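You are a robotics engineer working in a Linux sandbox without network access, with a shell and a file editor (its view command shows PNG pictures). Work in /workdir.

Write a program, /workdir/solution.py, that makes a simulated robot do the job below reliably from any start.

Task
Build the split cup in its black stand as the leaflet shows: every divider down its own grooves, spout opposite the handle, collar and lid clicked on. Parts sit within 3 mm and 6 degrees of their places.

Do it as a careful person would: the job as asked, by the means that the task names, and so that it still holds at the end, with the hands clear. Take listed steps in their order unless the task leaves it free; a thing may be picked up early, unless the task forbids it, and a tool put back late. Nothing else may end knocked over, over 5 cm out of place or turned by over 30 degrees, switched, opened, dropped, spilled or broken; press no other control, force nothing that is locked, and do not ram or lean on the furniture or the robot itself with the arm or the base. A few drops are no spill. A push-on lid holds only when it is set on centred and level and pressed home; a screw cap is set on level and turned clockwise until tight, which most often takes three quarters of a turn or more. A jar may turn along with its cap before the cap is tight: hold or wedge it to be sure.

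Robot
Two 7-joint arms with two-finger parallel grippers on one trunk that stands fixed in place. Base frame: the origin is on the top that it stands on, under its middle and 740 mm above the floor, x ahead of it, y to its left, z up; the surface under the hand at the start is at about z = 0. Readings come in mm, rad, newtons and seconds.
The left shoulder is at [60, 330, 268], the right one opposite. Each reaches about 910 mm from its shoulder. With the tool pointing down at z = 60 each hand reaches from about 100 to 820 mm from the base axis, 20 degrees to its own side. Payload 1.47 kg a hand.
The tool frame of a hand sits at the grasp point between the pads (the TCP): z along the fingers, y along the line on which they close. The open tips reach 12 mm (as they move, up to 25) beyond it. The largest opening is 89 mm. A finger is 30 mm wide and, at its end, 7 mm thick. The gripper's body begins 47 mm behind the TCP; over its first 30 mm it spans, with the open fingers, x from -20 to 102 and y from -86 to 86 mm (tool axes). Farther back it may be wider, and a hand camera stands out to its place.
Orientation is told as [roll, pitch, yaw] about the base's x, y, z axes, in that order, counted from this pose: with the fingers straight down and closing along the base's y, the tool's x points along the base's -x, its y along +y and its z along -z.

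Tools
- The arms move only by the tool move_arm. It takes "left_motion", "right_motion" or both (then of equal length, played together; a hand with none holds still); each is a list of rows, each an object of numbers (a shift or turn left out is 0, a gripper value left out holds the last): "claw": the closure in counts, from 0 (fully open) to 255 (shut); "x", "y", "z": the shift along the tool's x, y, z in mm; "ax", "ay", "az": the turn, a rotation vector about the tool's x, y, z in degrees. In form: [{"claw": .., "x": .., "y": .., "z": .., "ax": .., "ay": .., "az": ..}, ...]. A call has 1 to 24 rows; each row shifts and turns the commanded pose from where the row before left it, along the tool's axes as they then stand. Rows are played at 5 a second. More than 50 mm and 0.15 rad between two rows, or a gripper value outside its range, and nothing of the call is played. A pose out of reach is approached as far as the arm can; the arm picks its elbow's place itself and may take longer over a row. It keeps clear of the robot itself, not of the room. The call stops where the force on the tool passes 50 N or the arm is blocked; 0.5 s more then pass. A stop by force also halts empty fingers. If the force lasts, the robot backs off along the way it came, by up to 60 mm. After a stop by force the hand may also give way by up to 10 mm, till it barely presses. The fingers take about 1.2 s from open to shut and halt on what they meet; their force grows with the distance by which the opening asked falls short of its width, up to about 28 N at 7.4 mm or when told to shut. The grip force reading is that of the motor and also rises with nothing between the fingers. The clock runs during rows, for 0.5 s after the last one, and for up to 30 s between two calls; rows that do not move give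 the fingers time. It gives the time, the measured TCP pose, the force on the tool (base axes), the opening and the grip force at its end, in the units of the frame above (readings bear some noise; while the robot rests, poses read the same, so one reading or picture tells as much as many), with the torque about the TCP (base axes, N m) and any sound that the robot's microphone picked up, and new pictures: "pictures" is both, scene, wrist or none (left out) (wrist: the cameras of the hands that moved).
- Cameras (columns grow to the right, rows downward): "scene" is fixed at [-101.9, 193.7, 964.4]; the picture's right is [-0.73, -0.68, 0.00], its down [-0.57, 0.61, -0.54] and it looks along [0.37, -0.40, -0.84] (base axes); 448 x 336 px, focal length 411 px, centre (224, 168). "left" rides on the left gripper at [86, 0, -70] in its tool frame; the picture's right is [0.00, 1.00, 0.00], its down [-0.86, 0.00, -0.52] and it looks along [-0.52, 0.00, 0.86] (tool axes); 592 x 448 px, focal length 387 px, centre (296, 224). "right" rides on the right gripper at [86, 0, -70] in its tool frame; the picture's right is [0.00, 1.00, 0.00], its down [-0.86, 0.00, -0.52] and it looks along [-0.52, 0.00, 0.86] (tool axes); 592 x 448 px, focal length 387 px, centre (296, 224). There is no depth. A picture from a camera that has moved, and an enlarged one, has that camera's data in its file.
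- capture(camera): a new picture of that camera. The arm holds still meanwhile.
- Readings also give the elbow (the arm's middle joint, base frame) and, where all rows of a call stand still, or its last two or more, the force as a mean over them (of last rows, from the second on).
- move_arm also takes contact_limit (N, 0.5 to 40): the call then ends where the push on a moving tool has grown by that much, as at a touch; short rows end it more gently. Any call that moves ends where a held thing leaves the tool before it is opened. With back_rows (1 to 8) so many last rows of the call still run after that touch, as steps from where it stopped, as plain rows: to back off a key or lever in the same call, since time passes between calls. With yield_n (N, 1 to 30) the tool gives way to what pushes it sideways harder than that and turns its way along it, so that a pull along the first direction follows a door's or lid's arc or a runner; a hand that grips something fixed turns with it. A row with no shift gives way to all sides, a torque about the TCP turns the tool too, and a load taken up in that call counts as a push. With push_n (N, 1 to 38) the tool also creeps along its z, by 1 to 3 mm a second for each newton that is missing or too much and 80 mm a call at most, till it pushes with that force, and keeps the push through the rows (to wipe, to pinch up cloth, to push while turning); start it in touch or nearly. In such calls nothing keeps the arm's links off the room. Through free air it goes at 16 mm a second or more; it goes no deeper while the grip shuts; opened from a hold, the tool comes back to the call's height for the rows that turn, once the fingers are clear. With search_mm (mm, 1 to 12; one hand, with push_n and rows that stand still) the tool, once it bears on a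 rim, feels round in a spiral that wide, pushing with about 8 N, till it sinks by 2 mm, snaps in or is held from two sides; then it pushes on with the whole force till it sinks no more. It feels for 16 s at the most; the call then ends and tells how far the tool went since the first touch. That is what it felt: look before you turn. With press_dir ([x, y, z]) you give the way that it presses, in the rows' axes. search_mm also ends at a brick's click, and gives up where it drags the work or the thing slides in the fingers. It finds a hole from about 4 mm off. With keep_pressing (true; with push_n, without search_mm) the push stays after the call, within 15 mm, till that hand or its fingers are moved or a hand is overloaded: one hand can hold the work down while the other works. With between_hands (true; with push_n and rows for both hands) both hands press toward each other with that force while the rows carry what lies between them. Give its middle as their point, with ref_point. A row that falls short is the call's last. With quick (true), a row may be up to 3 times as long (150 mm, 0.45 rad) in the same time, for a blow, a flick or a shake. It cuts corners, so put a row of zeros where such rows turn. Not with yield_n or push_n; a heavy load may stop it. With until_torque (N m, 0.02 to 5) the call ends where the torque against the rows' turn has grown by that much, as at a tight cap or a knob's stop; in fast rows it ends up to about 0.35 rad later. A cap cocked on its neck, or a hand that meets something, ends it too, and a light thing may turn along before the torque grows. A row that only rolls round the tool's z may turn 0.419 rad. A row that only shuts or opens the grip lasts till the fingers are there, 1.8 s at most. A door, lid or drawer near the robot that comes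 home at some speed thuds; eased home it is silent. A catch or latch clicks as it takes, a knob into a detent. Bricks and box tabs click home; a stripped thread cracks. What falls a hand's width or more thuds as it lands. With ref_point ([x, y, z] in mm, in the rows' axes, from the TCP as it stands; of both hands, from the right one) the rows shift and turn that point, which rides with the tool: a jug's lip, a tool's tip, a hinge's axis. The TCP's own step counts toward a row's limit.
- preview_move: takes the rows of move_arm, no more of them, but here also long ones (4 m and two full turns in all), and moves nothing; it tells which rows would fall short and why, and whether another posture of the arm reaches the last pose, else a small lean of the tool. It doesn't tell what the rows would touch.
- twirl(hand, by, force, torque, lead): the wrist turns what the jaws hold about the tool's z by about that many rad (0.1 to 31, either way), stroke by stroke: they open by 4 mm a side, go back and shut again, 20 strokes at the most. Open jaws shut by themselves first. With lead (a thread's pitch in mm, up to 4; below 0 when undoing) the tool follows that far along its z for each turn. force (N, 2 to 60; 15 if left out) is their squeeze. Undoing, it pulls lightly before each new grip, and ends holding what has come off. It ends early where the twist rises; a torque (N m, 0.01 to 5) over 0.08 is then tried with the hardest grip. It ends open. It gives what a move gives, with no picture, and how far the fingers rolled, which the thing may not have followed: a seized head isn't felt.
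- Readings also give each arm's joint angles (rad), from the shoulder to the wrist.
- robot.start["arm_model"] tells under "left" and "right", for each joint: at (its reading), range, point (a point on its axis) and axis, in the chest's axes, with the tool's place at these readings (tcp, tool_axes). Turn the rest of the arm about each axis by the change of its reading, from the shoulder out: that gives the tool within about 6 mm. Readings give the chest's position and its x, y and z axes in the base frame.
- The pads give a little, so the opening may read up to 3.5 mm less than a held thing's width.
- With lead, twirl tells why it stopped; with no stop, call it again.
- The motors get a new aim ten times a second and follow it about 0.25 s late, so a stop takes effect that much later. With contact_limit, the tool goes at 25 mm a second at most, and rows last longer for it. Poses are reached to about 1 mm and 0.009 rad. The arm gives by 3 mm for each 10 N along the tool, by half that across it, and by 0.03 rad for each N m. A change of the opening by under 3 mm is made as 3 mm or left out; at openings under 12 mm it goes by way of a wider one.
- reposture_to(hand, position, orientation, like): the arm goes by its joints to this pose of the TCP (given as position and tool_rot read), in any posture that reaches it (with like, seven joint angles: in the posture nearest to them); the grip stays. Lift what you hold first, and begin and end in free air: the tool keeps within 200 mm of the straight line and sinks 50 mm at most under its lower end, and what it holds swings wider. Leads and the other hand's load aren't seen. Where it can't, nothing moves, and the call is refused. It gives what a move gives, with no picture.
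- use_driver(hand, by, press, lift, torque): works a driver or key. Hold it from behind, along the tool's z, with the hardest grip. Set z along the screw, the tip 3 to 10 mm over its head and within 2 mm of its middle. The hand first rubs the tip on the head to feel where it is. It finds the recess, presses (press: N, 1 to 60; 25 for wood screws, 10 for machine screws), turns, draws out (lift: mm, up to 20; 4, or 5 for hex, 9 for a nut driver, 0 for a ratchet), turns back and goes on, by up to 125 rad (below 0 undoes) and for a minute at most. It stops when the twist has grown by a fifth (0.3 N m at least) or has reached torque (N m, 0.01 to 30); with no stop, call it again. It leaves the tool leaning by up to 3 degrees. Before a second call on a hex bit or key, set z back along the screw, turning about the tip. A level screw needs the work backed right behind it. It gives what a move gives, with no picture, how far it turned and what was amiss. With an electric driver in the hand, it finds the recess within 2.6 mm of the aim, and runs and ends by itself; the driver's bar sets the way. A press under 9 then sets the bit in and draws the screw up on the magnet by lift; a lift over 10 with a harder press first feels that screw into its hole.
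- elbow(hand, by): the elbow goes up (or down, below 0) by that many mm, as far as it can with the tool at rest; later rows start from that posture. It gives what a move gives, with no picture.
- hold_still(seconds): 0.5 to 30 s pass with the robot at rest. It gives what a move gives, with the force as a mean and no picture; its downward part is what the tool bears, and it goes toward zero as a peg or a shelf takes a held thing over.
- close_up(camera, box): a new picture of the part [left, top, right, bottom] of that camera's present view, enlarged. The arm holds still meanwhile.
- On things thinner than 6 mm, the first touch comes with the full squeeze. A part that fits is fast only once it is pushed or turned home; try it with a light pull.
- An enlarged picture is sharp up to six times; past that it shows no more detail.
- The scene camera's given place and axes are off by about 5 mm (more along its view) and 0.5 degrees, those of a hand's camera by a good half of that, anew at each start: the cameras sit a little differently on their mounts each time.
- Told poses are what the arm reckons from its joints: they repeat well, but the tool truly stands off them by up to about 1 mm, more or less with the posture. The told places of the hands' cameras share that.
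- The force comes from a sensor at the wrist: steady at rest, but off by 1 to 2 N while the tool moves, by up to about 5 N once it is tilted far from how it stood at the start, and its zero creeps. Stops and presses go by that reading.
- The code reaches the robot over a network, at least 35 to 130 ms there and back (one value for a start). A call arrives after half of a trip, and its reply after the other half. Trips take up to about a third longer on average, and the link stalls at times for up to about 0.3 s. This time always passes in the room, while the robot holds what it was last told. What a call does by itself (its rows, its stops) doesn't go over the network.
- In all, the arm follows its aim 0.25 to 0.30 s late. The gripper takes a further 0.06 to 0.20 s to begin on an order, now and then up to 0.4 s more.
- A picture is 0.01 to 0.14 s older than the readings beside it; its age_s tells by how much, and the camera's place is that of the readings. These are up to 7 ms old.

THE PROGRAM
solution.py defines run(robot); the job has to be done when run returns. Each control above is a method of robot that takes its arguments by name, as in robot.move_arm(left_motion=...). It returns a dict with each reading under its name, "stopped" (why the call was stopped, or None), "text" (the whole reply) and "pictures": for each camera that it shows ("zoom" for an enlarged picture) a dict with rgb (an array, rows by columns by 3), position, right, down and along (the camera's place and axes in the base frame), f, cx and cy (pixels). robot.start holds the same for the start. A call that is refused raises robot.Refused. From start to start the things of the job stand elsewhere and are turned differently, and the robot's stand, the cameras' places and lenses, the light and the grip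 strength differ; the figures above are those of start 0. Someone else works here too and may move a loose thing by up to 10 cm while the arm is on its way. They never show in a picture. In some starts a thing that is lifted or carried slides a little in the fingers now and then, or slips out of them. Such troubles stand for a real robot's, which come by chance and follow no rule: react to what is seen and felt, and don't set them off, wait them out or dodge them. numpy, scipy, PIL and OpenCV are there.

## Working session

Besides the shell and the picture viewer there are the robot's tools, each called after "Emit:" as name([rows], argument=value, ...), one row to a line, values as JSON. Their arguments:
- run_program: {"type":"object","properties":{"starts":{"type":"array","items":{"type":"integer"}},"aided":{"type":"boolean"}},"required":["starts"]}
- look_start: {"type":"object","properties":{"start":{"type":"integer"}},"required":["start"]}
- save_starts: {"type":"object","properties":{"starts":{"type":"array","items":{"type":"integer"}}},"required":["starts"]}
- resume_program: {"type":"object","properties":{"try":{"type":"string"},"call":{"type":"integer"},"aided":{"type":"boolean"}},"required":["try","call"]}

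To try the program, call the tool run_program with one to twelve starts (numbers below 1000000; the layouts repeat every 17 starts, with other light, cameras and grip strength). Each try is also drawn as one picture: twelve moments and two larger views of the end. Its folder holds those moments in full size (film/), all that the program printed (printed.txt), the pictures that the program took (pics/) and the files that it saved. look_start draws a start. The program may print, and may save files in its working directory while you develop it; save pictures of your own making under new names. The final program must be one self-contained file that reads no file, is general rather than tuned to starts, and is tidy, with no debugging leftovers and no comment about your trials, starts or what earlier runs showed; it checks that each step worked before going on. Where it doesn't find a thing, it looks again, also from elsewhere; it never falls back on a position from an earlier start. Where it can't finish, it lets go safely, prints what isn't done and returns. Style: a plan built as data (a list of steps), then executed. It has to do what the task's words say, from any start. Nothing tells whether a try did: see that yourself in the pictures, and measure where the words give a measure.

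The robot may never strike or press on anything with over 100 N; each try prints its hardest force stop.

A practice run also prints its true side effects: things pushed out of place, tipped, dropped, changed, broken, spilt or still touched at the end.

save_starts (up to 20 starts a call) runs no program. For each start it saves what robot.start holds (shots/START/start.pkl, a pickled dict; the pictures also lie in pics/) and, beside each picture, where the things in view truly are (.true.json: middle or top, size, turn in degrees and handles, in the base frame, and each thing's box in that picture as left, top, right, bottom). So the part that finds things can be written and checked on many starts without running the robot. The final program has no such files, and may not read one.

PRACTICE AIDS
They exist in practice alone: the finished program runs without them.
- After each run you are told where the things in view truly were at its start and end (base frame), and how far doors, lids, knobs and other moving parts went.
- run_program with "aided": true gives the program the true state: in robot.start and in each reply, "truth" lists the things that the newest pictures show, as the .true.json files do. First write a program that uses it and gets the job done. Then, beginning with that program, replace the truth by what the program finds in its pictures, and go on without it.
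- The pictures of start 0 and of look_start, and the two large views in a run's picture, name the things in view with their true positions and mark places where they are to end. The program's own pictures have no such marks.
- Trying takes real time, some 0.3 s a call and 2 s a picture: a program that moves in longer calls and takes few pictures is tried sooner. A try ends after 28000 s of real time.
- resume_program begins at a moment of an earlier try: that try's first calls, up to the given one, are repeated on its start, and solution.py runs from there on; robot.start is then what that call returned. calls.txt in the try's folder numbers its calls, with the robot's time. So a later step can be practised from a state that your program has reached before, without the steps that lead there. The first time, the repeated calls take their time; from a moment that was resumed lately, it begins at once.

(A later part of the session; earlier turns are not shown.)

```bash
cd /workdir; cat src/a_geom.py src/b_shape.py src/c_parts.py
```

```text
"""Builds the split cup in its stand with two arms, guided by the hand cameras and the wrist forces.

Lengths are in mm, angles in degrees unless a name says otherwise, poses are 4 x 4 matrices in the base frame.
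"""
import contextlib
import copy
import itertools
import math
from collections import Counter
from dataclasses import dataclass, field, replace
from functools import cached_property, lru_cache

import cv2
import numpy as np
from numpy.linalg import inv as inverse
from scipy.spatial.distance import cdist
from scipy.spatial.transform import Rotation

X, Y, Z = np.eye(3)


# ---------------------------------------------------------------- poses

def frame(rotation=np.eye(3), place=(0, 0, 0)):
    pose = np.eye(4)
    pose[:3, :3], pose[:3, 3] = rotation, place
    return pose


def shift(x=0.0, y=0.0, z=0.0):
    return frame(place=(x, y, z))


def turn(axis, degrees):
    return frame(cv2.Rodrigues(np.asarray(axis, float) * math.radians(degrees))[0])


def about(point, move):
    """A move made about a point instead of the origin."""
    return shift(*point) @ move @ shift(*-point)


def carry(pose, points):
    return np.asarray(points, float) @ pose[:3, :3].T + pose[:3, 3]


def offset(step):
    """The pose made of a shift and a rotation vector."""
    return frame(cv2.Rodrigues(np.radians(step[3:]))[0], step[:3])


def difference(start, end):
    """Shift and rotation vector that lead from start to end, in the axes of start."""
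    step = inverse(start) @ end
    return np.r_[step[:3, 3], Rotation.from_matrix(step[:3, :3]).as_rotvec(degrees=True)]


def norm(vectors):
    return np.linalg.norm(vectors, axis=-1)


def unit(vectors):
    vectors = np.asarray(vectors, float)
    return vectors / (norm(vectors)[..., None] + 1e-12)


def dot(a, b):
    return np.sum(a * b, axis=-1)


def spoke(degrees):
    return turn(Z, degrees)[:3, 0]


def heading(vector):
    return math.degrees(math.atan2(vector[1], vector[0]))


def angle_between(a, b):
    return math.degrees(math.acos(np.clip(unit(a) @ unit(b), -1, 1)))


def lean(a, b):
    """The shortest turn that takes direction a to direction b."""
    return turn(unit(np.cross(a, b)), angle_between(a, b))


# ---------------------------------------------------------------- shapes

class Shape:
    """A rigid thing as sampled edges, to be found in pictures, and as solids, which hide what lies behind."""

    def __init__(self, spacing=2.5):
        self.spacing = spacing
        self.edges = np.zeros((0, 13))      # place, direction, normals of both faces, rounding
        self.barrels = np.zeros((0, 2))     # radius and height of points on round walls
        self.blocks = np.zeros((0, 10, 4))  # convex solids as planes
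        self.tubes = []

    def add_edges(self, places, *rest):
        columns = [places] + [np.broadcast_to(r, (len(places), np.shape(r)[-1])) for r in rest]
        self.edges = np.vstack([self.edges, np.hstack(columns)])

    def shares(self, length):
        count = int(length / self.spacing + 1.013)
        return (np.arange(count)[:, None] + 0.5) / count

    def line(self, a, b, face, other, rounding):
        inward = (face + other) / (1 + face @ other) * rounding
        along = unit(b - a)
        a, b = a + along * rounding, b - along * rounding
        self.add_edges(a + self.shares(norm(b - a)) * (b - a) - inward, along, face, other, [rounding])

    def prism(self, axis, span, corners, rounding=0.0):
        """A convex outline, given in the two other axes in their order, drawn out along one axis."""
        way = np.eye(3)[axis]
        flat = np.insert(np.array(corners, float), axis, 0, axis=1)
        following = np.roll(flat, -1, axis=0)
        sides = unit(np.cross(following - flat, way))
        sides *= np.sign(dot(sides, flat - flat.mean(axis=0)))[:, None]
        low, high = sorted(span)
        for a, b, side, before in zip(flat, following, sides, np.roll(sides, 1, axis=0)):
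            self.line(a + way * low, b + way * low, side, -way, rounding)
            self.line(a + way * high, b + way * high, side, way, rounding)
            self.line(a + way * low, a + way * high, side, before, rounding)
        planes = np.vstack([np.c_[sides, dot(sides, flat)], np.r_[way, high], np.r_[-way, -low]])
        planes[:, 3] -= 0.3 * rounding
        self.blocks = np.vstack([self.blocks, np.resize(planes, (1, 10, 4))])
        return self

    def box(self, xs, ys, zs, rounding=0.0):
        return self.prism(2, zs, [(xs[0], ys[0]), (xs[1], ys[0]), (xs[1], ys[1]), (xs[0], ys[1])], rounding)

    def lathe(self, profile, reach=180.0):
        """Circles at the corners of a (radius, height) path that has the material on its left."""
        profile = np.array(profile, float)
        faces = unit(np.diff(profile, axis=0))[:, ::-1] * [1, -1]
        for (radius, height), face, other in zip(profile[1:], faces, faces[1:]):
            angles = np.radians(reach) * (2 * self.shares(2 * math.radians(reach) * radius) - 1)
            out = np.cos(angles) * X + np.sin(angles) * Y
            self.add_edges(out * radius + Z * height, np.cross(Z, out),
                           out * face[0] + Z * face[1], out * other[0] + Z * other[1], [0.0])
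        return self

    def tube(self, inner, outer, low, high):
        self.tubes.append((inner, outer, low, high))
        heights = low + self.shares(high - low) * (high - low)
        self.barrels = np.vstack([self.barrels, np.c_[np.full(len(heights), outer), heights]])
        return self

    def join(self, other, pose):
        """Takes in another shape; if that has round walls, they must share this one's axis."""
        rotation, place = pose[:3, :3], pose[:3, 3]
        places, *ways, rounding = np.split(other.edges, [3, 6, 9, 12], axis=1)
        self.add_edges(carry(pose, places), *(way @ rotation.T for way in ways), rounding)
        normals = other.blocks[..., :3] @ rotation.T
        self.blocks = np.vstack([self.blocks, np.dstack([normals, other.blocks[..., 3] + normals @ place])])
        for inner, outer, low, high in other.tubes:
            self.tube(inner, outer, low + place[2], high + place[2])

    @cached_property
    def skin(self):
        """Points a few mm apart on all edges and rims."""
        around = np.array([spoke(angle) for angle in range(0, 360, 8)])
        rims = [around * outer + Z * height for _, outer, *heights in self.tubes for height in heights]
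        points = np.vstack([self.edges[:, :3] + self.edges[:, 3:6] * self.edges[:, 12:], *rims])
        return points[np.unique(np.floor(points / 5), axis=0, return_index=True)[1]]

    def gaps(self, points):
        """How far at least each point is from the solids; negative inside."""
        heights = self.blocks[..., :3] @ points.T - self.blocks[..., 3:]
        gaps = heights.max(axis=1).min(axis=0, initial=np.inf)
        radius, height = norm(points[:, :2]), points[:, 2]
        for inner, outer, low, high in self.tubes:
            gaps = np.minimum(gaps, np.max([inner - radius, radius - outer, low - height, height - high], axis=0))
        return gaps

    def outline(self, eye):
        """Points, directions and outward normals of the edges that face the eye, and which are contours."""
        place, along, face, other = np.split(self.edges[:, :12], 4, axis=1)
        rounding = self.edges[:, 12]
        sight = unit(eye - place)
        first, second = dot(face, sight), dot(other, sight)
        contour = first * second < 0
        crease = (np.minimum(first, second) > 0.12) & (rounding < 0.8)
        outward = unit(face + other)
        across = unit(np.cross(along, sight))
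        outward[contour] = (across * np.sign(dot(across, outward))[:, None])[contour]
        found = [np.c_[place + outward * rounding[:, None], along, outward, contour][contour | crease]]
        radius, height = self.barrels[self.barrels[:, 0] < 0.95 * norm(eye[:2])].T
        for side in (-1, 1):
            angles = math.atan2(eye[1], eye[0]) + side * np.arccos(radius / norm(eye[:2]))
            out = np.c_[np.cos(angles), np.sin(angles), 0 * angles]
            found.append(np.c_[out[:, :2] * radius[:, None], height, 0 * out + Z, out, np.ones(len(out))])
        found = np.vstack(found)
        return found[:, :3], found[:, 3:6], found[:, 6:9], found[:, 9] > 0

    def hides(self, points, eye):
        """Which of the points have this shape between them and the eye."""
        rays = eye - points
        hidden = np.zeros(len(points), bool)
        with np.errstate(divide='ignore', invalid='ignore'):
            for planes in self.blocks:
                rate = planes[:, :3] @ rays.T + 1e-12
                meet = (planes[:, 3:] - planes[:, :3] @ points.T) / rate
                enter = np.where(rate < 0, meet, 0).max(axis=0, initial=0)
                hidden |= enter < np.where(rate > 0, meet, 1).min(axis=0, initial=1)
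            a, b = dot(rays[:, :2], rays[:, :2]) + 1e-12, dot(points[:, :2], rays[:, :2])
            c = dot(points[:, :2], points[:, :2])
            for inner, outer, low, high in self.tubes:
                levels = (np.array([[low], [high]]) - points[:, 2]) / (rays[:, 2] + 1e-12)
                wide, narrow = (np.sqrt(b * b - a * (c - r * r)) for r in (outer, inner))
                enter = np.maximum(np.maximum(levels.min(axis=0), (-b - wide) / a), 0)
                leave = np.minimum(np.minimum(levels.max(axis=0), (-b + wide) / a), 1)
                hidden |= (enter < leave) & ~((enter >= (-b - narrow) / a) & (leave <= (-b + narrow) / a))
        return hidden


# ---------------------------------------------------------------- the parts
# A part's origin is under its middle and its axes are those of the built cup: x points to the handle.

SIDES = (-1, 1)
BOARD = 9
GROOVE_PITCH = 12.5
RIB_TIPS = (39.75, 35.7, 26.7)
LEAFLET_SLOPE = unit([0.5, 0, 0.866])


def stand_shape():
    profile = [(68, 0), (70, 2), (70, 10), (68, 12), (56, 12), (56, 22), (51.75, 22), (49.5, 12), (0, 12)]
    return Shape(4).lathe(profile).tube(0, 70, 2, 10).tube(51.75, 56, 12, 22)


def cup_shape(ribs=True):
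    shape = Shape(2.5 if ribs else 4)
    shape.lathe([(48, 0), (49, 1), (49, 79), (48, 80), (46, 80), (46, 4), (0, 4)])
    shape.tube(46, 49, 0, 79).tube(0, 49, 0, 4)
    for (k, tip), side, end, face in itertools.product(enumerate(RIB_TIPS), SIDES, SIDES, SIDES):
        groove = side * (k + 0.5) * GROOVE_PITCH
        wall = math.sqrt(46.3 ** 2 - (abs(groove + 3 * face) - 1.25) ** 2)
        if ribs:
            section = [(1.75, 4), (4.25, 4), (4.25, 79), (3.35, 79), (1.75, 75)]
            shape.prism(0, (end * tip, end * wall), [(groove + face * y, z) for y, z in section])
        else:
            corner = np.array([end * tip, groove + 4.25 * face, 79])
            shape.line(corner, corner + X * end * (wall - tip), Z, Y * face, 0)
            shape.line(corner, corner - Z * 75, -X * end, Y * face, 0)
    shape.box((47, 50.1), (-10.5, 10.5), (15, 64))
    for side in SIDES:
        shape.box((50.1, 57.1), (side * 7.5, side * 10.5), (15, 64), 0.4)
        shape.box((54.1, 57.1), (side * 3.5, side * 7.5), (15, 64), 0.4)
    return shape.prism(1, (-52, -47.5), [(-7.5, 60), (7.5, 60), (7.5, 74.2), (4.1, 78.7), (-4.1, 78.7), (-7.5, 74.2)])


def divider_shape(half):
    corners = [(2 - half, 0), (half - 2, 0), (half, 3), (half, 75), (-half, 75), (-half, 3)]
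    return Shape(2).prism(1, (-1.55, 1.55), corners)


def handle_shape():
    shape = Shape(2).box((-23, -20.15), (-7, 7), (0, 50), 0.4).box((-20.15, -14), (-3, 3), (0, 50), 0.4)
    for xs, zs in (((-15.6, 23.15), (0, 7)), ((-15.6, 23.15), (41, 50)), ((13.1, 23.15), (0, 50))):
        shape.box(xs, (-7, 7), zs, 3.2)
    return shape


def collar_shape():
    shape = Shape().lathe([(50, 0), (52.35, 0), (52.35, 1)]).lathe([(47, 10), (45, 10), (45, 7)])
    shape.lathe([(52.35, 0), (52.35, 27.9), (51.4, 29), (47, 29), (47, 0)], reach=158)
    shape.tube(47, 52.35, 0, 27.9).tube(45, 52.35, 7, 10).box((-88, -49), (-19, 19), (7, 9.5), 0.4)
    for side in SIDES:
        shape.box((-88, -47), (side * 16.05, side * 18.95), (9.5, 28.95), 0.4)
        for xs in ((-77.6, -75.1), (-71.1, -68.6)):
            shape.box(xs, (side * 12.5, side * 16.5), (9, 27), 0.4)
    return shape


def comb_shape():
    shape = Shape(1.5).box((-1.5, 1.5), (-15.4, 15.4), (11, 34), 0.4)
    for y in np.linspace(-15.4, 12.2, 6):
        shape.box((-1.5, 1.5), (y, y + 3.2), (0, 12), 0.4)
    return shape


def lid_shape():
    shape = Shape(3).lathe([(0, 0), (45.7, 0), (46.7, 1.5), (46.7, 6), (52.4, 6), (52.4, 9.4), (0, 9.4)])
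    shape.lathe([(8, 22.5), (10.8, 22.5), (10.8, 31.9), (0, 31.9)])
    return shape.tube(0, 46.7, 1.5, 6).tube(0, 52.4, 6, 9.4).tube(0, 10.8, 22.5, 31.9)


def leaflet_shape():
    """The lowest row of panels; the origin is under the middle of the sheet's foot, x points to its back."""
    shape = Shape(8)
    up, front = LEAFLET_SLOPE, np.cross(LEAFLET_SLOPE, Y)
    for y in (-210, -203, -68, 68, 203, 210):
        shape.line(Y * y, Y * y + up * 110, front, -front + 0.1 * Y, 0)
    for height in (0, 8, 94):
        shape.line(up * height - Y * 210, up * height + Y * 210, front, -front + 0.1 * up, 0)
    return shape


def tip_reach(opening):
    """How far the fingertips stand beyond the TCP; they swing on 55 mm links."""
    return math.sqrt(55 ** 2 - (opening / 2 - 9) ** 2) - 30.5


def finger_shape(opening):
    shape = Shape(1.5)
    layers = ((0.15, 1.3, 14.7, -0.2, 2.7), (1.3, 6.15, 17.3, -0.8, 3.3), (6.15, 13.3, 9, -8, 5.5))
    for side, (inner, outer, half, end, corner) in itertools.product(SIDES, layers):
        end += tip_reach(opening)
        rim = [(half, end - 48), (half, end - 0.83 * corner),
               (half - 0.29 * corner, end - 0.29 * corner), (half - 0.83 * corner, end)]
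        shape.prism(1, side * (opening / 2 + np.array([inner, outer])), rim + [(-x, z) for x, z in rim[::-1]])
    shape.edges = shape.edges[shape.edges[:, 2] > tip_reach(opening) - 38]
    return shape


@lru_cache
def hand_shape(opening, camera=True):
    """Fingers, links, housing and camera in the tool frame."""
    shape, tip, half = Shape(8), tip_reach(opening), opening / 2
    fingers = finger_shape(opening)
    shape.edges, shape.blocks = fingers.edges, fingers.blocks
    for side in SIDES:
        links = [(half, tip - 42), (half + 18, tip - 42), (46 + 0.9 * half, -47), (46 + 0.9 * half, -80), (0, -80)]
        shape.prism(0, (-17, 17), [(side * y, z) for y, z in links])
    shape.prism(1, (-52, 52), [(-20, -47), (20, -47), (38, -100), (38, -150), (-38, -150), (-38, -100)])
    if camera:
        shape.prism(1, (-24, 24), [(60, -68), (92, -47), (104, -47), (118, -80), (70, -150), (30, -150)])
    return shape


class Board(Shape):
    """A wooden board with holders, between whose cheeks plates stand."""

    def __init__(self, size, places, yaw):
        super().__init__(6)
        self.holder = Shape(6).box((-size[0] / 2, size[0] / 2), (-size[1] / 2, size[1] / 2), (0, size[2]))
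        self.seats = [shift(x, y, BOARD) @ turn(Z, yaw) for x, y in places]
        self.box((-140, 140), (-130, 130), (0, BOARD))
        for seat in self.seats:
            self.join(self.holder, seat)


def easel_shape():
    return Shape(12).prism(1, (-215, 215), [(-5, 0), (148, 270), (200, 270), (200, 0)])


def room_shape():
    """The table's top, and the window behind it with its sill."""
    shape, across = Shape(5000), (-2000, 2000)
    return shape.box(across, across, (-500, 0)).box((740, 2000), across, (0, 2000)).box((680, 800), across, (100, 150))


@dataclass(eq=False)
class Kind:
    """What the program knows about one sort of part."""
    name: str
    colour: str
    shape: Shape
    rests: list                                     # the turns in which it usually lies
    period: float                                   # it looks the same after this turn about z; 0 if round
    lookalikes: list = field(default_factory=list)  # poses in which it looks nearly the same
    falls: list = field(default_factory=list)       # further turns in which it may lie after a fall
    twins: list = field(default_factory=list)       # poses with the same outline, to be told apart after a fall
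    reverse: np.ndarray = None                      # on its head in this pose, it differs in a few edges only
    count: int = 1
    sketch: Shape = None                            # a lighter shape for searching
    board: Board = None                             # what holds it upright at first

    def __post_init__(self):
        self.sketch = self.sketch or self.shape
        points = self.shape.edges[:, :3]
        self.middle = (points.min(axis=0) + points.max(axis=0)) / 2
        self.radius = norm(points - self.middle).max()
        self.stowed = copy.copy(self.shape)
        if self.board:
            self.stowed.blocks = np.vstack([self.shape.blocks, self.board.holder.blocks])

    def slack(self, level, height, tilt, yaw):
        return level, level, height, tilt, tilt, yaw if self.period else 0.01

    def in_holder(self, pose):
        return self.board is not None and pose[2, 2] > 0.95 and pose[2, 3] < 25


def on_its_head(height):
    return shift(z=height) @ UPSIDE_DOWN


UPRIGHT = [np.eye(4)]
HALF_TURN, ON_SIDE, UPSIDE_DOWN = turn(Z, 180), turn(X, 90), turn(X, 180)
DIVIDER_BOARD = Board((48, 18, 19), itertools.product((-90, 0, 90), (-64, 64)), 90)
STAND = Kind('stand', 'black', stand_shape(), UPRIGHT, 0)
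CUP = Kind('cup', 'white', cup_shape(), UPRIGHT, 360, [turn(Z, yaw) for yaw in (-7, 7, -16, 16, 180)],
           falls=[ON_SIDE, UPSIDE_DOWN], sketch=cup_shape(False),
           twins=[end @ turn(Z, yaw) for end in (*UPRIGHT, on_its_head(80)) for yaw in range(0, 360, 6)])
PINK, YELLOW, ORANGE = DIVIDERS = [
    Kind(f'{colour} divider', colour, divider_shape(half), UPRIGHT + [ON_SIDE], 180, count=2,
         reverse=on_its_head(75), board=DIVIDER_BOARD)
    for colour, half in (('pink', 44.55), ('yellow', 40.55), ('orange', 31.55))]
HANDLE = Kind('handle', 'black', handle_shape(), UPRIGHT + [ON_SIDE], 360, falls=[turn(Y, 90)], reverse=on_its_head(50))
COLLAR = Kind('collar', 'teal', collar_shape(), UPRIGHT, 360, falls=[ON_SIDE, UPSIDE_DOWN], twins=[on_its_head(29)])
COMB = Kind('comb', 'purple', comb_shape(), UPRIGHT + [turn(Y, 90)], 180, reverse=on_its_head(34),
            board=Board((18, 34, 13), [(-110, 90)], 0))
LID = Kind('lid', 'white', lid_shape(), UPRIGHT, 0, falls=[turn(X, 152), UPSIDE_DOWN])
LEAFLET = Kind('leaflet', 'white', leaflet_shape(), UPRIGHT, 360)
KINDS = [STAND, CUP, *DIVIDERS, COLLAR, LID, COMB, HANDLE]
```

```bash
cd /workdir; cat src/f_grasp.py src/g_arm.py
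```

```text
# ---------------------------------------------------------------- ways to hold the parts

FULL_OPENING = 88.8
SWINGS = (0, -20, 20, -35, 35, -52, 52)


@dataclass(eq=False)
class Grasp:
    pose: np.ndarray        # of the tool in the part's frame
    width: float
    cost: float = 0
    shallow: bool = False   # the part is so thin that the fingertips have to feel for what it lies on
    site: tuple = ()        # the place on the part; several grasps share it

    @property
    def opening(self):
        return min(self.width + (10 if self.shallow else 20), FULL_OPENING)

    @property
    def release(self):
        return min(self.width + 12, FULL_OPENING)


def pinches(point, approach, closing, depth, width, swings=SWINGS, cost=0):
    """Grasps in which the fingertips pass a point on the part's edge by some depth, the camera on either side."""
    grasps = []
    for swing, flip in itertools.product(swings, SIDES):
        axes = np.c_[np.cross(flip * closing, approach), flip * closing, approach]
        reach = (depth - 14 * abs(math.sin(math.radians(swing)))) / math.cos(math.radians(swing))
        pose = frame(axes, point) @ turn(Y, swing) @ shift(z=reach - tip_reach(width))
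        grasps.append(Grasp(pose, width, cost + abs(swing) + 60 * (abs(swing) > 45), depth < 4, tuple(point)))
    return grasps


def wall_pinches(radius, height, angles, depth, width, approach=-Z):
    return [grasp for angle in angles
            for grasp in pinches(spoke(angle) * radius + Z * height, approach, spoke(angle), depth, width)]


def side_pinches(radius, height, depth, width):
    """Grasps of a round part by its top and bottom."""
    return [grasp for angle in range(0, 360, 30)
            for grasp in pinches(spoke(angle) * radius + Z * height, -spoke(angle), Z, depth, width)]


def plate_grasps(face, half, height, depth):
    """By the faces at one of the edges or, for a plate that lies flat, from edge to edge."""
    along, low = np.cross(face, Z), Z * max(2, height - 45)
    grasps = pinches(Z * height, -Z, face, depth, 3) + pinches(0 * Z, Z, face, depth, 3)
    for side in SIDES:
        grasps += pinches(Z * height + side * 0.4 * half * along, -Z, face, depth, 3, cost=30)
        grasps += pinches(low + side * half * along, -side * along, face, depth, 3)
        if 2 * half < FULL_OPENING - 6:
            grasps += pinches(low + 1.5 * side * face, -side * face, along, 2, 2 * half, SWINGS[:3], 20)
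        for end in SIDES:
            point = Z * height / 2 + end * (half - 14) * along + 1.5 * side * face
            grasps += pinches(point, -side * face, Z, 2, height, SWINGS[:3], 30)
    return grasps


def handle_grasps():
    grasps = pinches((6, 0, 50), -Z, Y, 20, 14) + pinches((6, 0, 0), Z, Y, 20, 14)
    grasps += pinches((23, 0, 34), -X, Y, 16, 14, cost=30) + pinches((-23, 0, 10), X, Y, 22, 14)
    grasps += pinches((23, 0, 10), -X, Y, 18, 14, cost=40) + pinches((0, 0, 50), -Z, X, 11, 46)
    for side in SIDES:
        grasps += pinches((0, 7 * side, 9), -side * Y, X, 11, 46)
        grasps += pinches((-14, 7 * side, 25), -side * Y, Z, 11, 50)
    return grasps


GRASPS = {
    CUP: (wall_pinches(46, 80, [90], 24, 6) + wall_pinches(47.5, 80, [-90], 24, 9) + side_pinches(49, 40, 18, 80)
          + pinches((66.5, 0, 0), Z, Y, 38, 21, SWINGS[:1], 60)),
    HANDLE: handle_grasps(),
    COLLAR: wall_pinches(48.6, 29, range(-90, 91, 45), 16, 7.3) + wall_pinches(47.6, 0, range(-45, 91, 45), 16, 9.5, Z),
    COMB: plate_grasps(X, 15.4, 34, 11.5),
    LID: wall_pinches(0, 32, range(0, 180, 30), 18, 22) + side_pinches(52.4, 4.7, 20, 9.4),
    **{kind: plate_grasps(Y, kind.shape.edges[:, 0].max(), 75, 13) for kind in DIVIDERS},
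}
# ---------------------------------------------------------------- one arm

DOWN = turn(Y, 180)
EASY_POSTURE = np.array([0, -0.2, 0, 2.2, 0, 1.14, 0])


def gaps_to(body, points):
    return body.shape.gaps(carry(inverse(body.pose), points))


def skin_of(body):
    return carry(body.pose, body.shape.skin)


def gap_between(first, second):
    gap = gaps_to(second, skin_of(first)).min()
    return gap if gap > 40 else min(gap, gaps_to(first, skin_of(second)).min())


def hand_at(pose, opening):
    return Body(hand_shape(round(opening)), pose)


class Trouble(Exception):
    """Something did not go as planned."""


class Chain:
    """An arm's joints, worked out for many postures at once. Joint angles are in rad."""

    def __init__(self, model, chest):
        self.rest = np.array(model['at'])
        self.low, self.high = np.array(model['range']).T + [[0.06], [-0.06]]
        self.pivots = carry(chest, model['point'])
        self.axes = unit(np.array(model['axis']) @ chest[:3, :3].T)
        self.tool = chest @ frame(Rotation.from_matrix(np.transpose(model['tool_axes'])).as_matrix(), model['tcp'])

    def forward(self, joints):
        """The tool's poses, and a point on each joint's axis with that axis."""
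        moved = np.tile(np.eye(4), (len(joints), 1, 1))
        turned, shifted = moved[:, :3, :3], moved[:, :3, 3]
        pivots, axes = np.empty((2, len(joints), 7, 3))
        for k, (pivot, axis) in enumerate(zip(self.pivots, self.axes)):
            pivots[:, k], axes[:, k] = turned @ pivot + shifted, turned @ axis
            turned[:] = turned @ Rotation.from_rotvec(np.outer(joints[:, k] - self.rest[k], axis)).as_matrix()
            shifted[:] = pivots[:, k] - turned @ pivot
        return moved @ self.tool, pivots, axes

    def solve(self, poses):
        """Postures with the elbow up for the poses, and which of the poses they reach."""
        poses = np.reshape(poses, (-1, 4, 4))
        wrists = poses[:, :3, 3] - 247 * poses[:, :3, 2] - self.pivots[0]
        joints = np.tile(EASY_POSTURE, (len(poses), 1))
        joints[:, 0] = np.sign(self.axes[0, 2]) * np.arctan2(wrists[:, 1], wrists[:, 0])
        tools, _, axes = self.forward(joints)
        have, want = tools[:, :3, 1], poses[:, :3, 1]
        joints[:, 6] = np.arctan2(dot(np.cross(have, want), axes[:, 6]), dot(have, want))
        return self.converge(poses, joints, 20)

    def converge(self, poses, joints, tidy_rounds=0):
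        """Works from postures toward poses; during so many first rounds the elbow is drawn upright."""
        for count in range(26):
            tools, pivots, axes = self.forward(joints)
            twist = Rotation.from_matrix(poses[:, :3, :3] @ tools[:, :3, :3].swapaxes(1, 2)).as_rotvec()
            miss = np.c_[(poses - tools)[:, :3, 3] / 300, twist][..., None]
            rates = np.concatenate([np.cross(axes, tools[:, None, :3, 3] - pivots) / 300, axes], axis=2)
            effect = rates.swapaxes(1, 2)
            step = (-joints * [0, 0, 0.5, 0, 0.15, 0, 0] * (count < tidy_rounds))[..., None]
            step = (step + rates @ np.linalg.solve(effect @ rates + 1e-3 * np.eye(6), miss - effect @ step))[..., 0]
            joints = joints + step / np.maximum(1, 2 * np.abs(step).max(axis=1, keepdims=True))
            joints[:, :6] = np.clip(joints[:, :6], self.low[:6], self.high[:6])
        joints[:, 6] = (joints[:, 6] + math.pi) % math.tau - math.pi
        return joints, (norm(miss[..., 0]) < 2e-3) & (np.abs(joints[:, 6]) < self.high[6] - 0.1)


class Stance:
    """An arm in a posture: balls that cover its links, and the bodies of its hand and of what that holds."""
    RADII = np.array([75] * 8 + [65, 70, 70, 60, 55, 55, 55, 60, 50, 45, 55])
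    FOOT = 9    # so many of the balls make up the column and the upper arm

    def __init__(self, arm, joints, opening, load=None, grip=None):
        (self.tool,), (pivots,), (axes,) = arm.chain.forward(np.array([joints]))
        shoulder, elbow, wrist = pivots[[1, 3, 5]]
        upper, sides = np.linspace(shoulder, elbow, 4), np.array(SIDES)[:, None]
        self.balls = np.vstack([
            np.linspace(shoulder * [1, 1, 0], shoulder, 5)[:4], shoulder + 42 * sides * axes[1],
            upper[1] + 35 * sides * axes[1], upper[2], elbow + 35 * sides * axes[3],
            np.linspace(elbow, wrist, 6)[1:], carry(self.tool, np.outer((-235, -175, -130), Z))])
        self.load, self.bodies = load, [Body(hand_shape(round(opening)), self.tool)]
        if load:
            self.bodies.append(Body(load.shape, self.tool @ inverse(grip.pose)))

    @cached_property
    def skin(self):
        return np.vstack([skin_of(body) for body in self.bodies])

    @property
    def lowest(self):
        return self.skin[:, 2].min()


class Arm:
    """One arm with its gripper and camera. It knows what it holds (load), and how (grip)."""

    def __init__(self, robot, side):
        start = robot.start
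        self.robot, self.side, self.other = robot, side, None
        self.chain = Chain(start['arm_model'][side], frame(np.transpose(start['chest axes']), start['chest position']))
        self.foot = self.chain.pivots[0] * [1, 1, 0]
        self.outward = np.sign(self.foot[1])
        self.load = self.grip = None
        self.clicked = False
        self.read(start)
        self.aim = self.pose
        self.lens = View(start['pictures'][side], np.eye(4))
        self.mount = inverse(self.pose) @ told_pose(start['pictures'][side])
        self.gains = np.ones(3)
        self.park_pose = self.aloft(70, 410, 330)
        self.parked = Stance(self, self.chain.solve(self.park_pose)[0][0], FULL_OPENING)
        waypoints, reached = self.chain.solve([self.aloft(bearing, *place) for bearing in range(30, -91, -30)
                                               for place in ((280, 300), (400, 450), (600, 350))])
        self.waypoints = waypoints[reached]

    def aloft(self, bearing, radius, height):
        return shift(*self.foot) @ turn(Z, bearing * self.outward) @ shift(x=radius, z=height) @ HALF_TURN @ DOWN

    def read(self, reply):
        side = self.side
        self.pose = frame(Rotation.from_euler('xyz', reply[f'{side}_tool_rot']).as_matrix()) @ DOWN
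        self.pose[:3, 3] = reply[f'{side}_position']
        self.joints, self.force = np.array(reply[f'{side}_joint angles']), np.array(reply[f'{side}_force'])
        self.opening = reply[f'{side}_width']
        self.clicked |= any(sound in str(reply.get('heard')) for sound in ('snap', 'click'))
        if self.load:
            self.load.pose = self.pose @ inverse(self.grip.pose)
            self.load.lost = self.opening < 0.4 * self.grip.width

    def send(self, control, **arguments):
        """Makes a call that moves the arm, and tells whether it ran to its end."""
        reply = control(**arguments)
        self.read(reply)
        self.other.read(reply)
        return not reply['stopped'] and not any('out of reach' in name for name in reply)

    def mind_loads(self):
        for arm in (self, self.other):
            if arm.load and arm.load.lost:
                name, arm.load = arm.load.kind.name, None
                raise Trouble(f'the {name} slipped out of the fingers')

    def note_grip(self):
        """Takes the load's pose, as just seen, for how it is held."""
        self.grip.pose = inverse(self.load.pose) @ self.pose

    def stance(self, joints=None):
        return Stance(self, self.joints if joints is None else joints, self.opening, self.load, self.grip)

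    @property
    def gripper(self):
        """What the hand's own camera has before it."""
        return Body(hand_shape(round(self.opening), False), self.pose)

    def is_at(self, pose):
        return norm(difference(self.aim, pose)) < 1

    def strain(self, place):
        """How unhandy a place is for this arm: far off, or close to its column."""
        distance = norm((place - self.foot)[:2])
        return distance + 8 * max(0, 220 - distance)

    def play(self, rows, **options):
        return self.send(self.robot.move_arm, **{f'{self.side}_motion': rows}, **options)

    def move(self, goal, pace=30.0, **options):
        """Goes straight to a pose at so many mm a row; tells whether it got there."""
        start, way = self.aim, difference(self.aim, goal)
        count = int(np.clip(math.ceil(max(norm(way[:3]) / pace, norm(way[3:]) / 6)), 1, 24))
        poses = [start @ offset(way * k / count) for k in range(count + 1)]
        names = 'x', 'y', 'z', 'ax', 'ay', 'az'
        there = self.play([dict(zip(names, difference(a, b).tolist())) for a, b in zip(poses, poses[1:])], **options)
        gone = difference(start, self.pose)[:3] @ way[:3] / (way[:3] @ way[:3] + 1e-9)
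        self.aim = goal if there else start @ offset(way * np.clip(gone, 0, 1))
        if norm(difference(self.aim, self.pose)) > 6:
            self.aim = self.pose
        self.mind_loads()
        return there

    def jump(self, joints, stride=1.1):
        """Goes to a posture in swings of at most so many rad, shorter if need be; tells whether it got there."""
        postures = np.linspace(self.joints, joints, 2 + int(np.abs(joints - self.joints)[:6].max() / stride))[1:]
        for pose, posture in zip(self.chain.forward(postures)[0], postures):
            angles = Rotation.from_matrix((pose @ DOWN)[:3, :3]).as_euler('xyz')
            try:
                there = self.send(self.robot.reposture_to, hand=self.side, position=pose[:3, 3].tolist(),
                                  orientation=angles.tolist(), like=posture.tolist())
            except self.robot.Refused:
                if stride < 1:
                    raise
                return self.jump(joints, 0.3)
            self.aim = pose if there else self.pose
            self.mind_loads()
            if not there:
                return False
        return True

    def set_opening(self, opening):
        self.play([{'claw': float(np.clip(255 * (1 - opening / FULL_OPENING), 0, 255))}])

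    def let_go(self, retreat):
        self.load = None
        self.set_opening(self.grip.release)
        self.move(self.aim @ shift(z=-retreat))

    def picture(self, point=None, span=None):
        """What the camera sees; with a point, enlarged so that it shows about span mm around it."""
        if point is None:
            return self.robot.capture(camera=self.side)['pictures'][self.side]
        local, size = carry(inverse(self.pose @ self.mount), point), self.lens.size
        half = size / 2 * np.clip(span * self.lens.focal / max(local[2], 1) / size[1], 1 / 6, 0.98)
        middle = np.clip(self.lens.project(local), half, size - half)
        box = np.r_[middle - half, middle + half].tolist()
        return self.robot.close_up(camera=self.side, box=box)['pictures']['zoom']

    def view(self, picture, tool, blockers, slack=FIXED):
        """A picture that was taken with the tool in some pose, in true colours."""
        return View(dict(picture, rgb=picture['rgb'] * self.gains), tool @ self.mount, blockers, slack)
```

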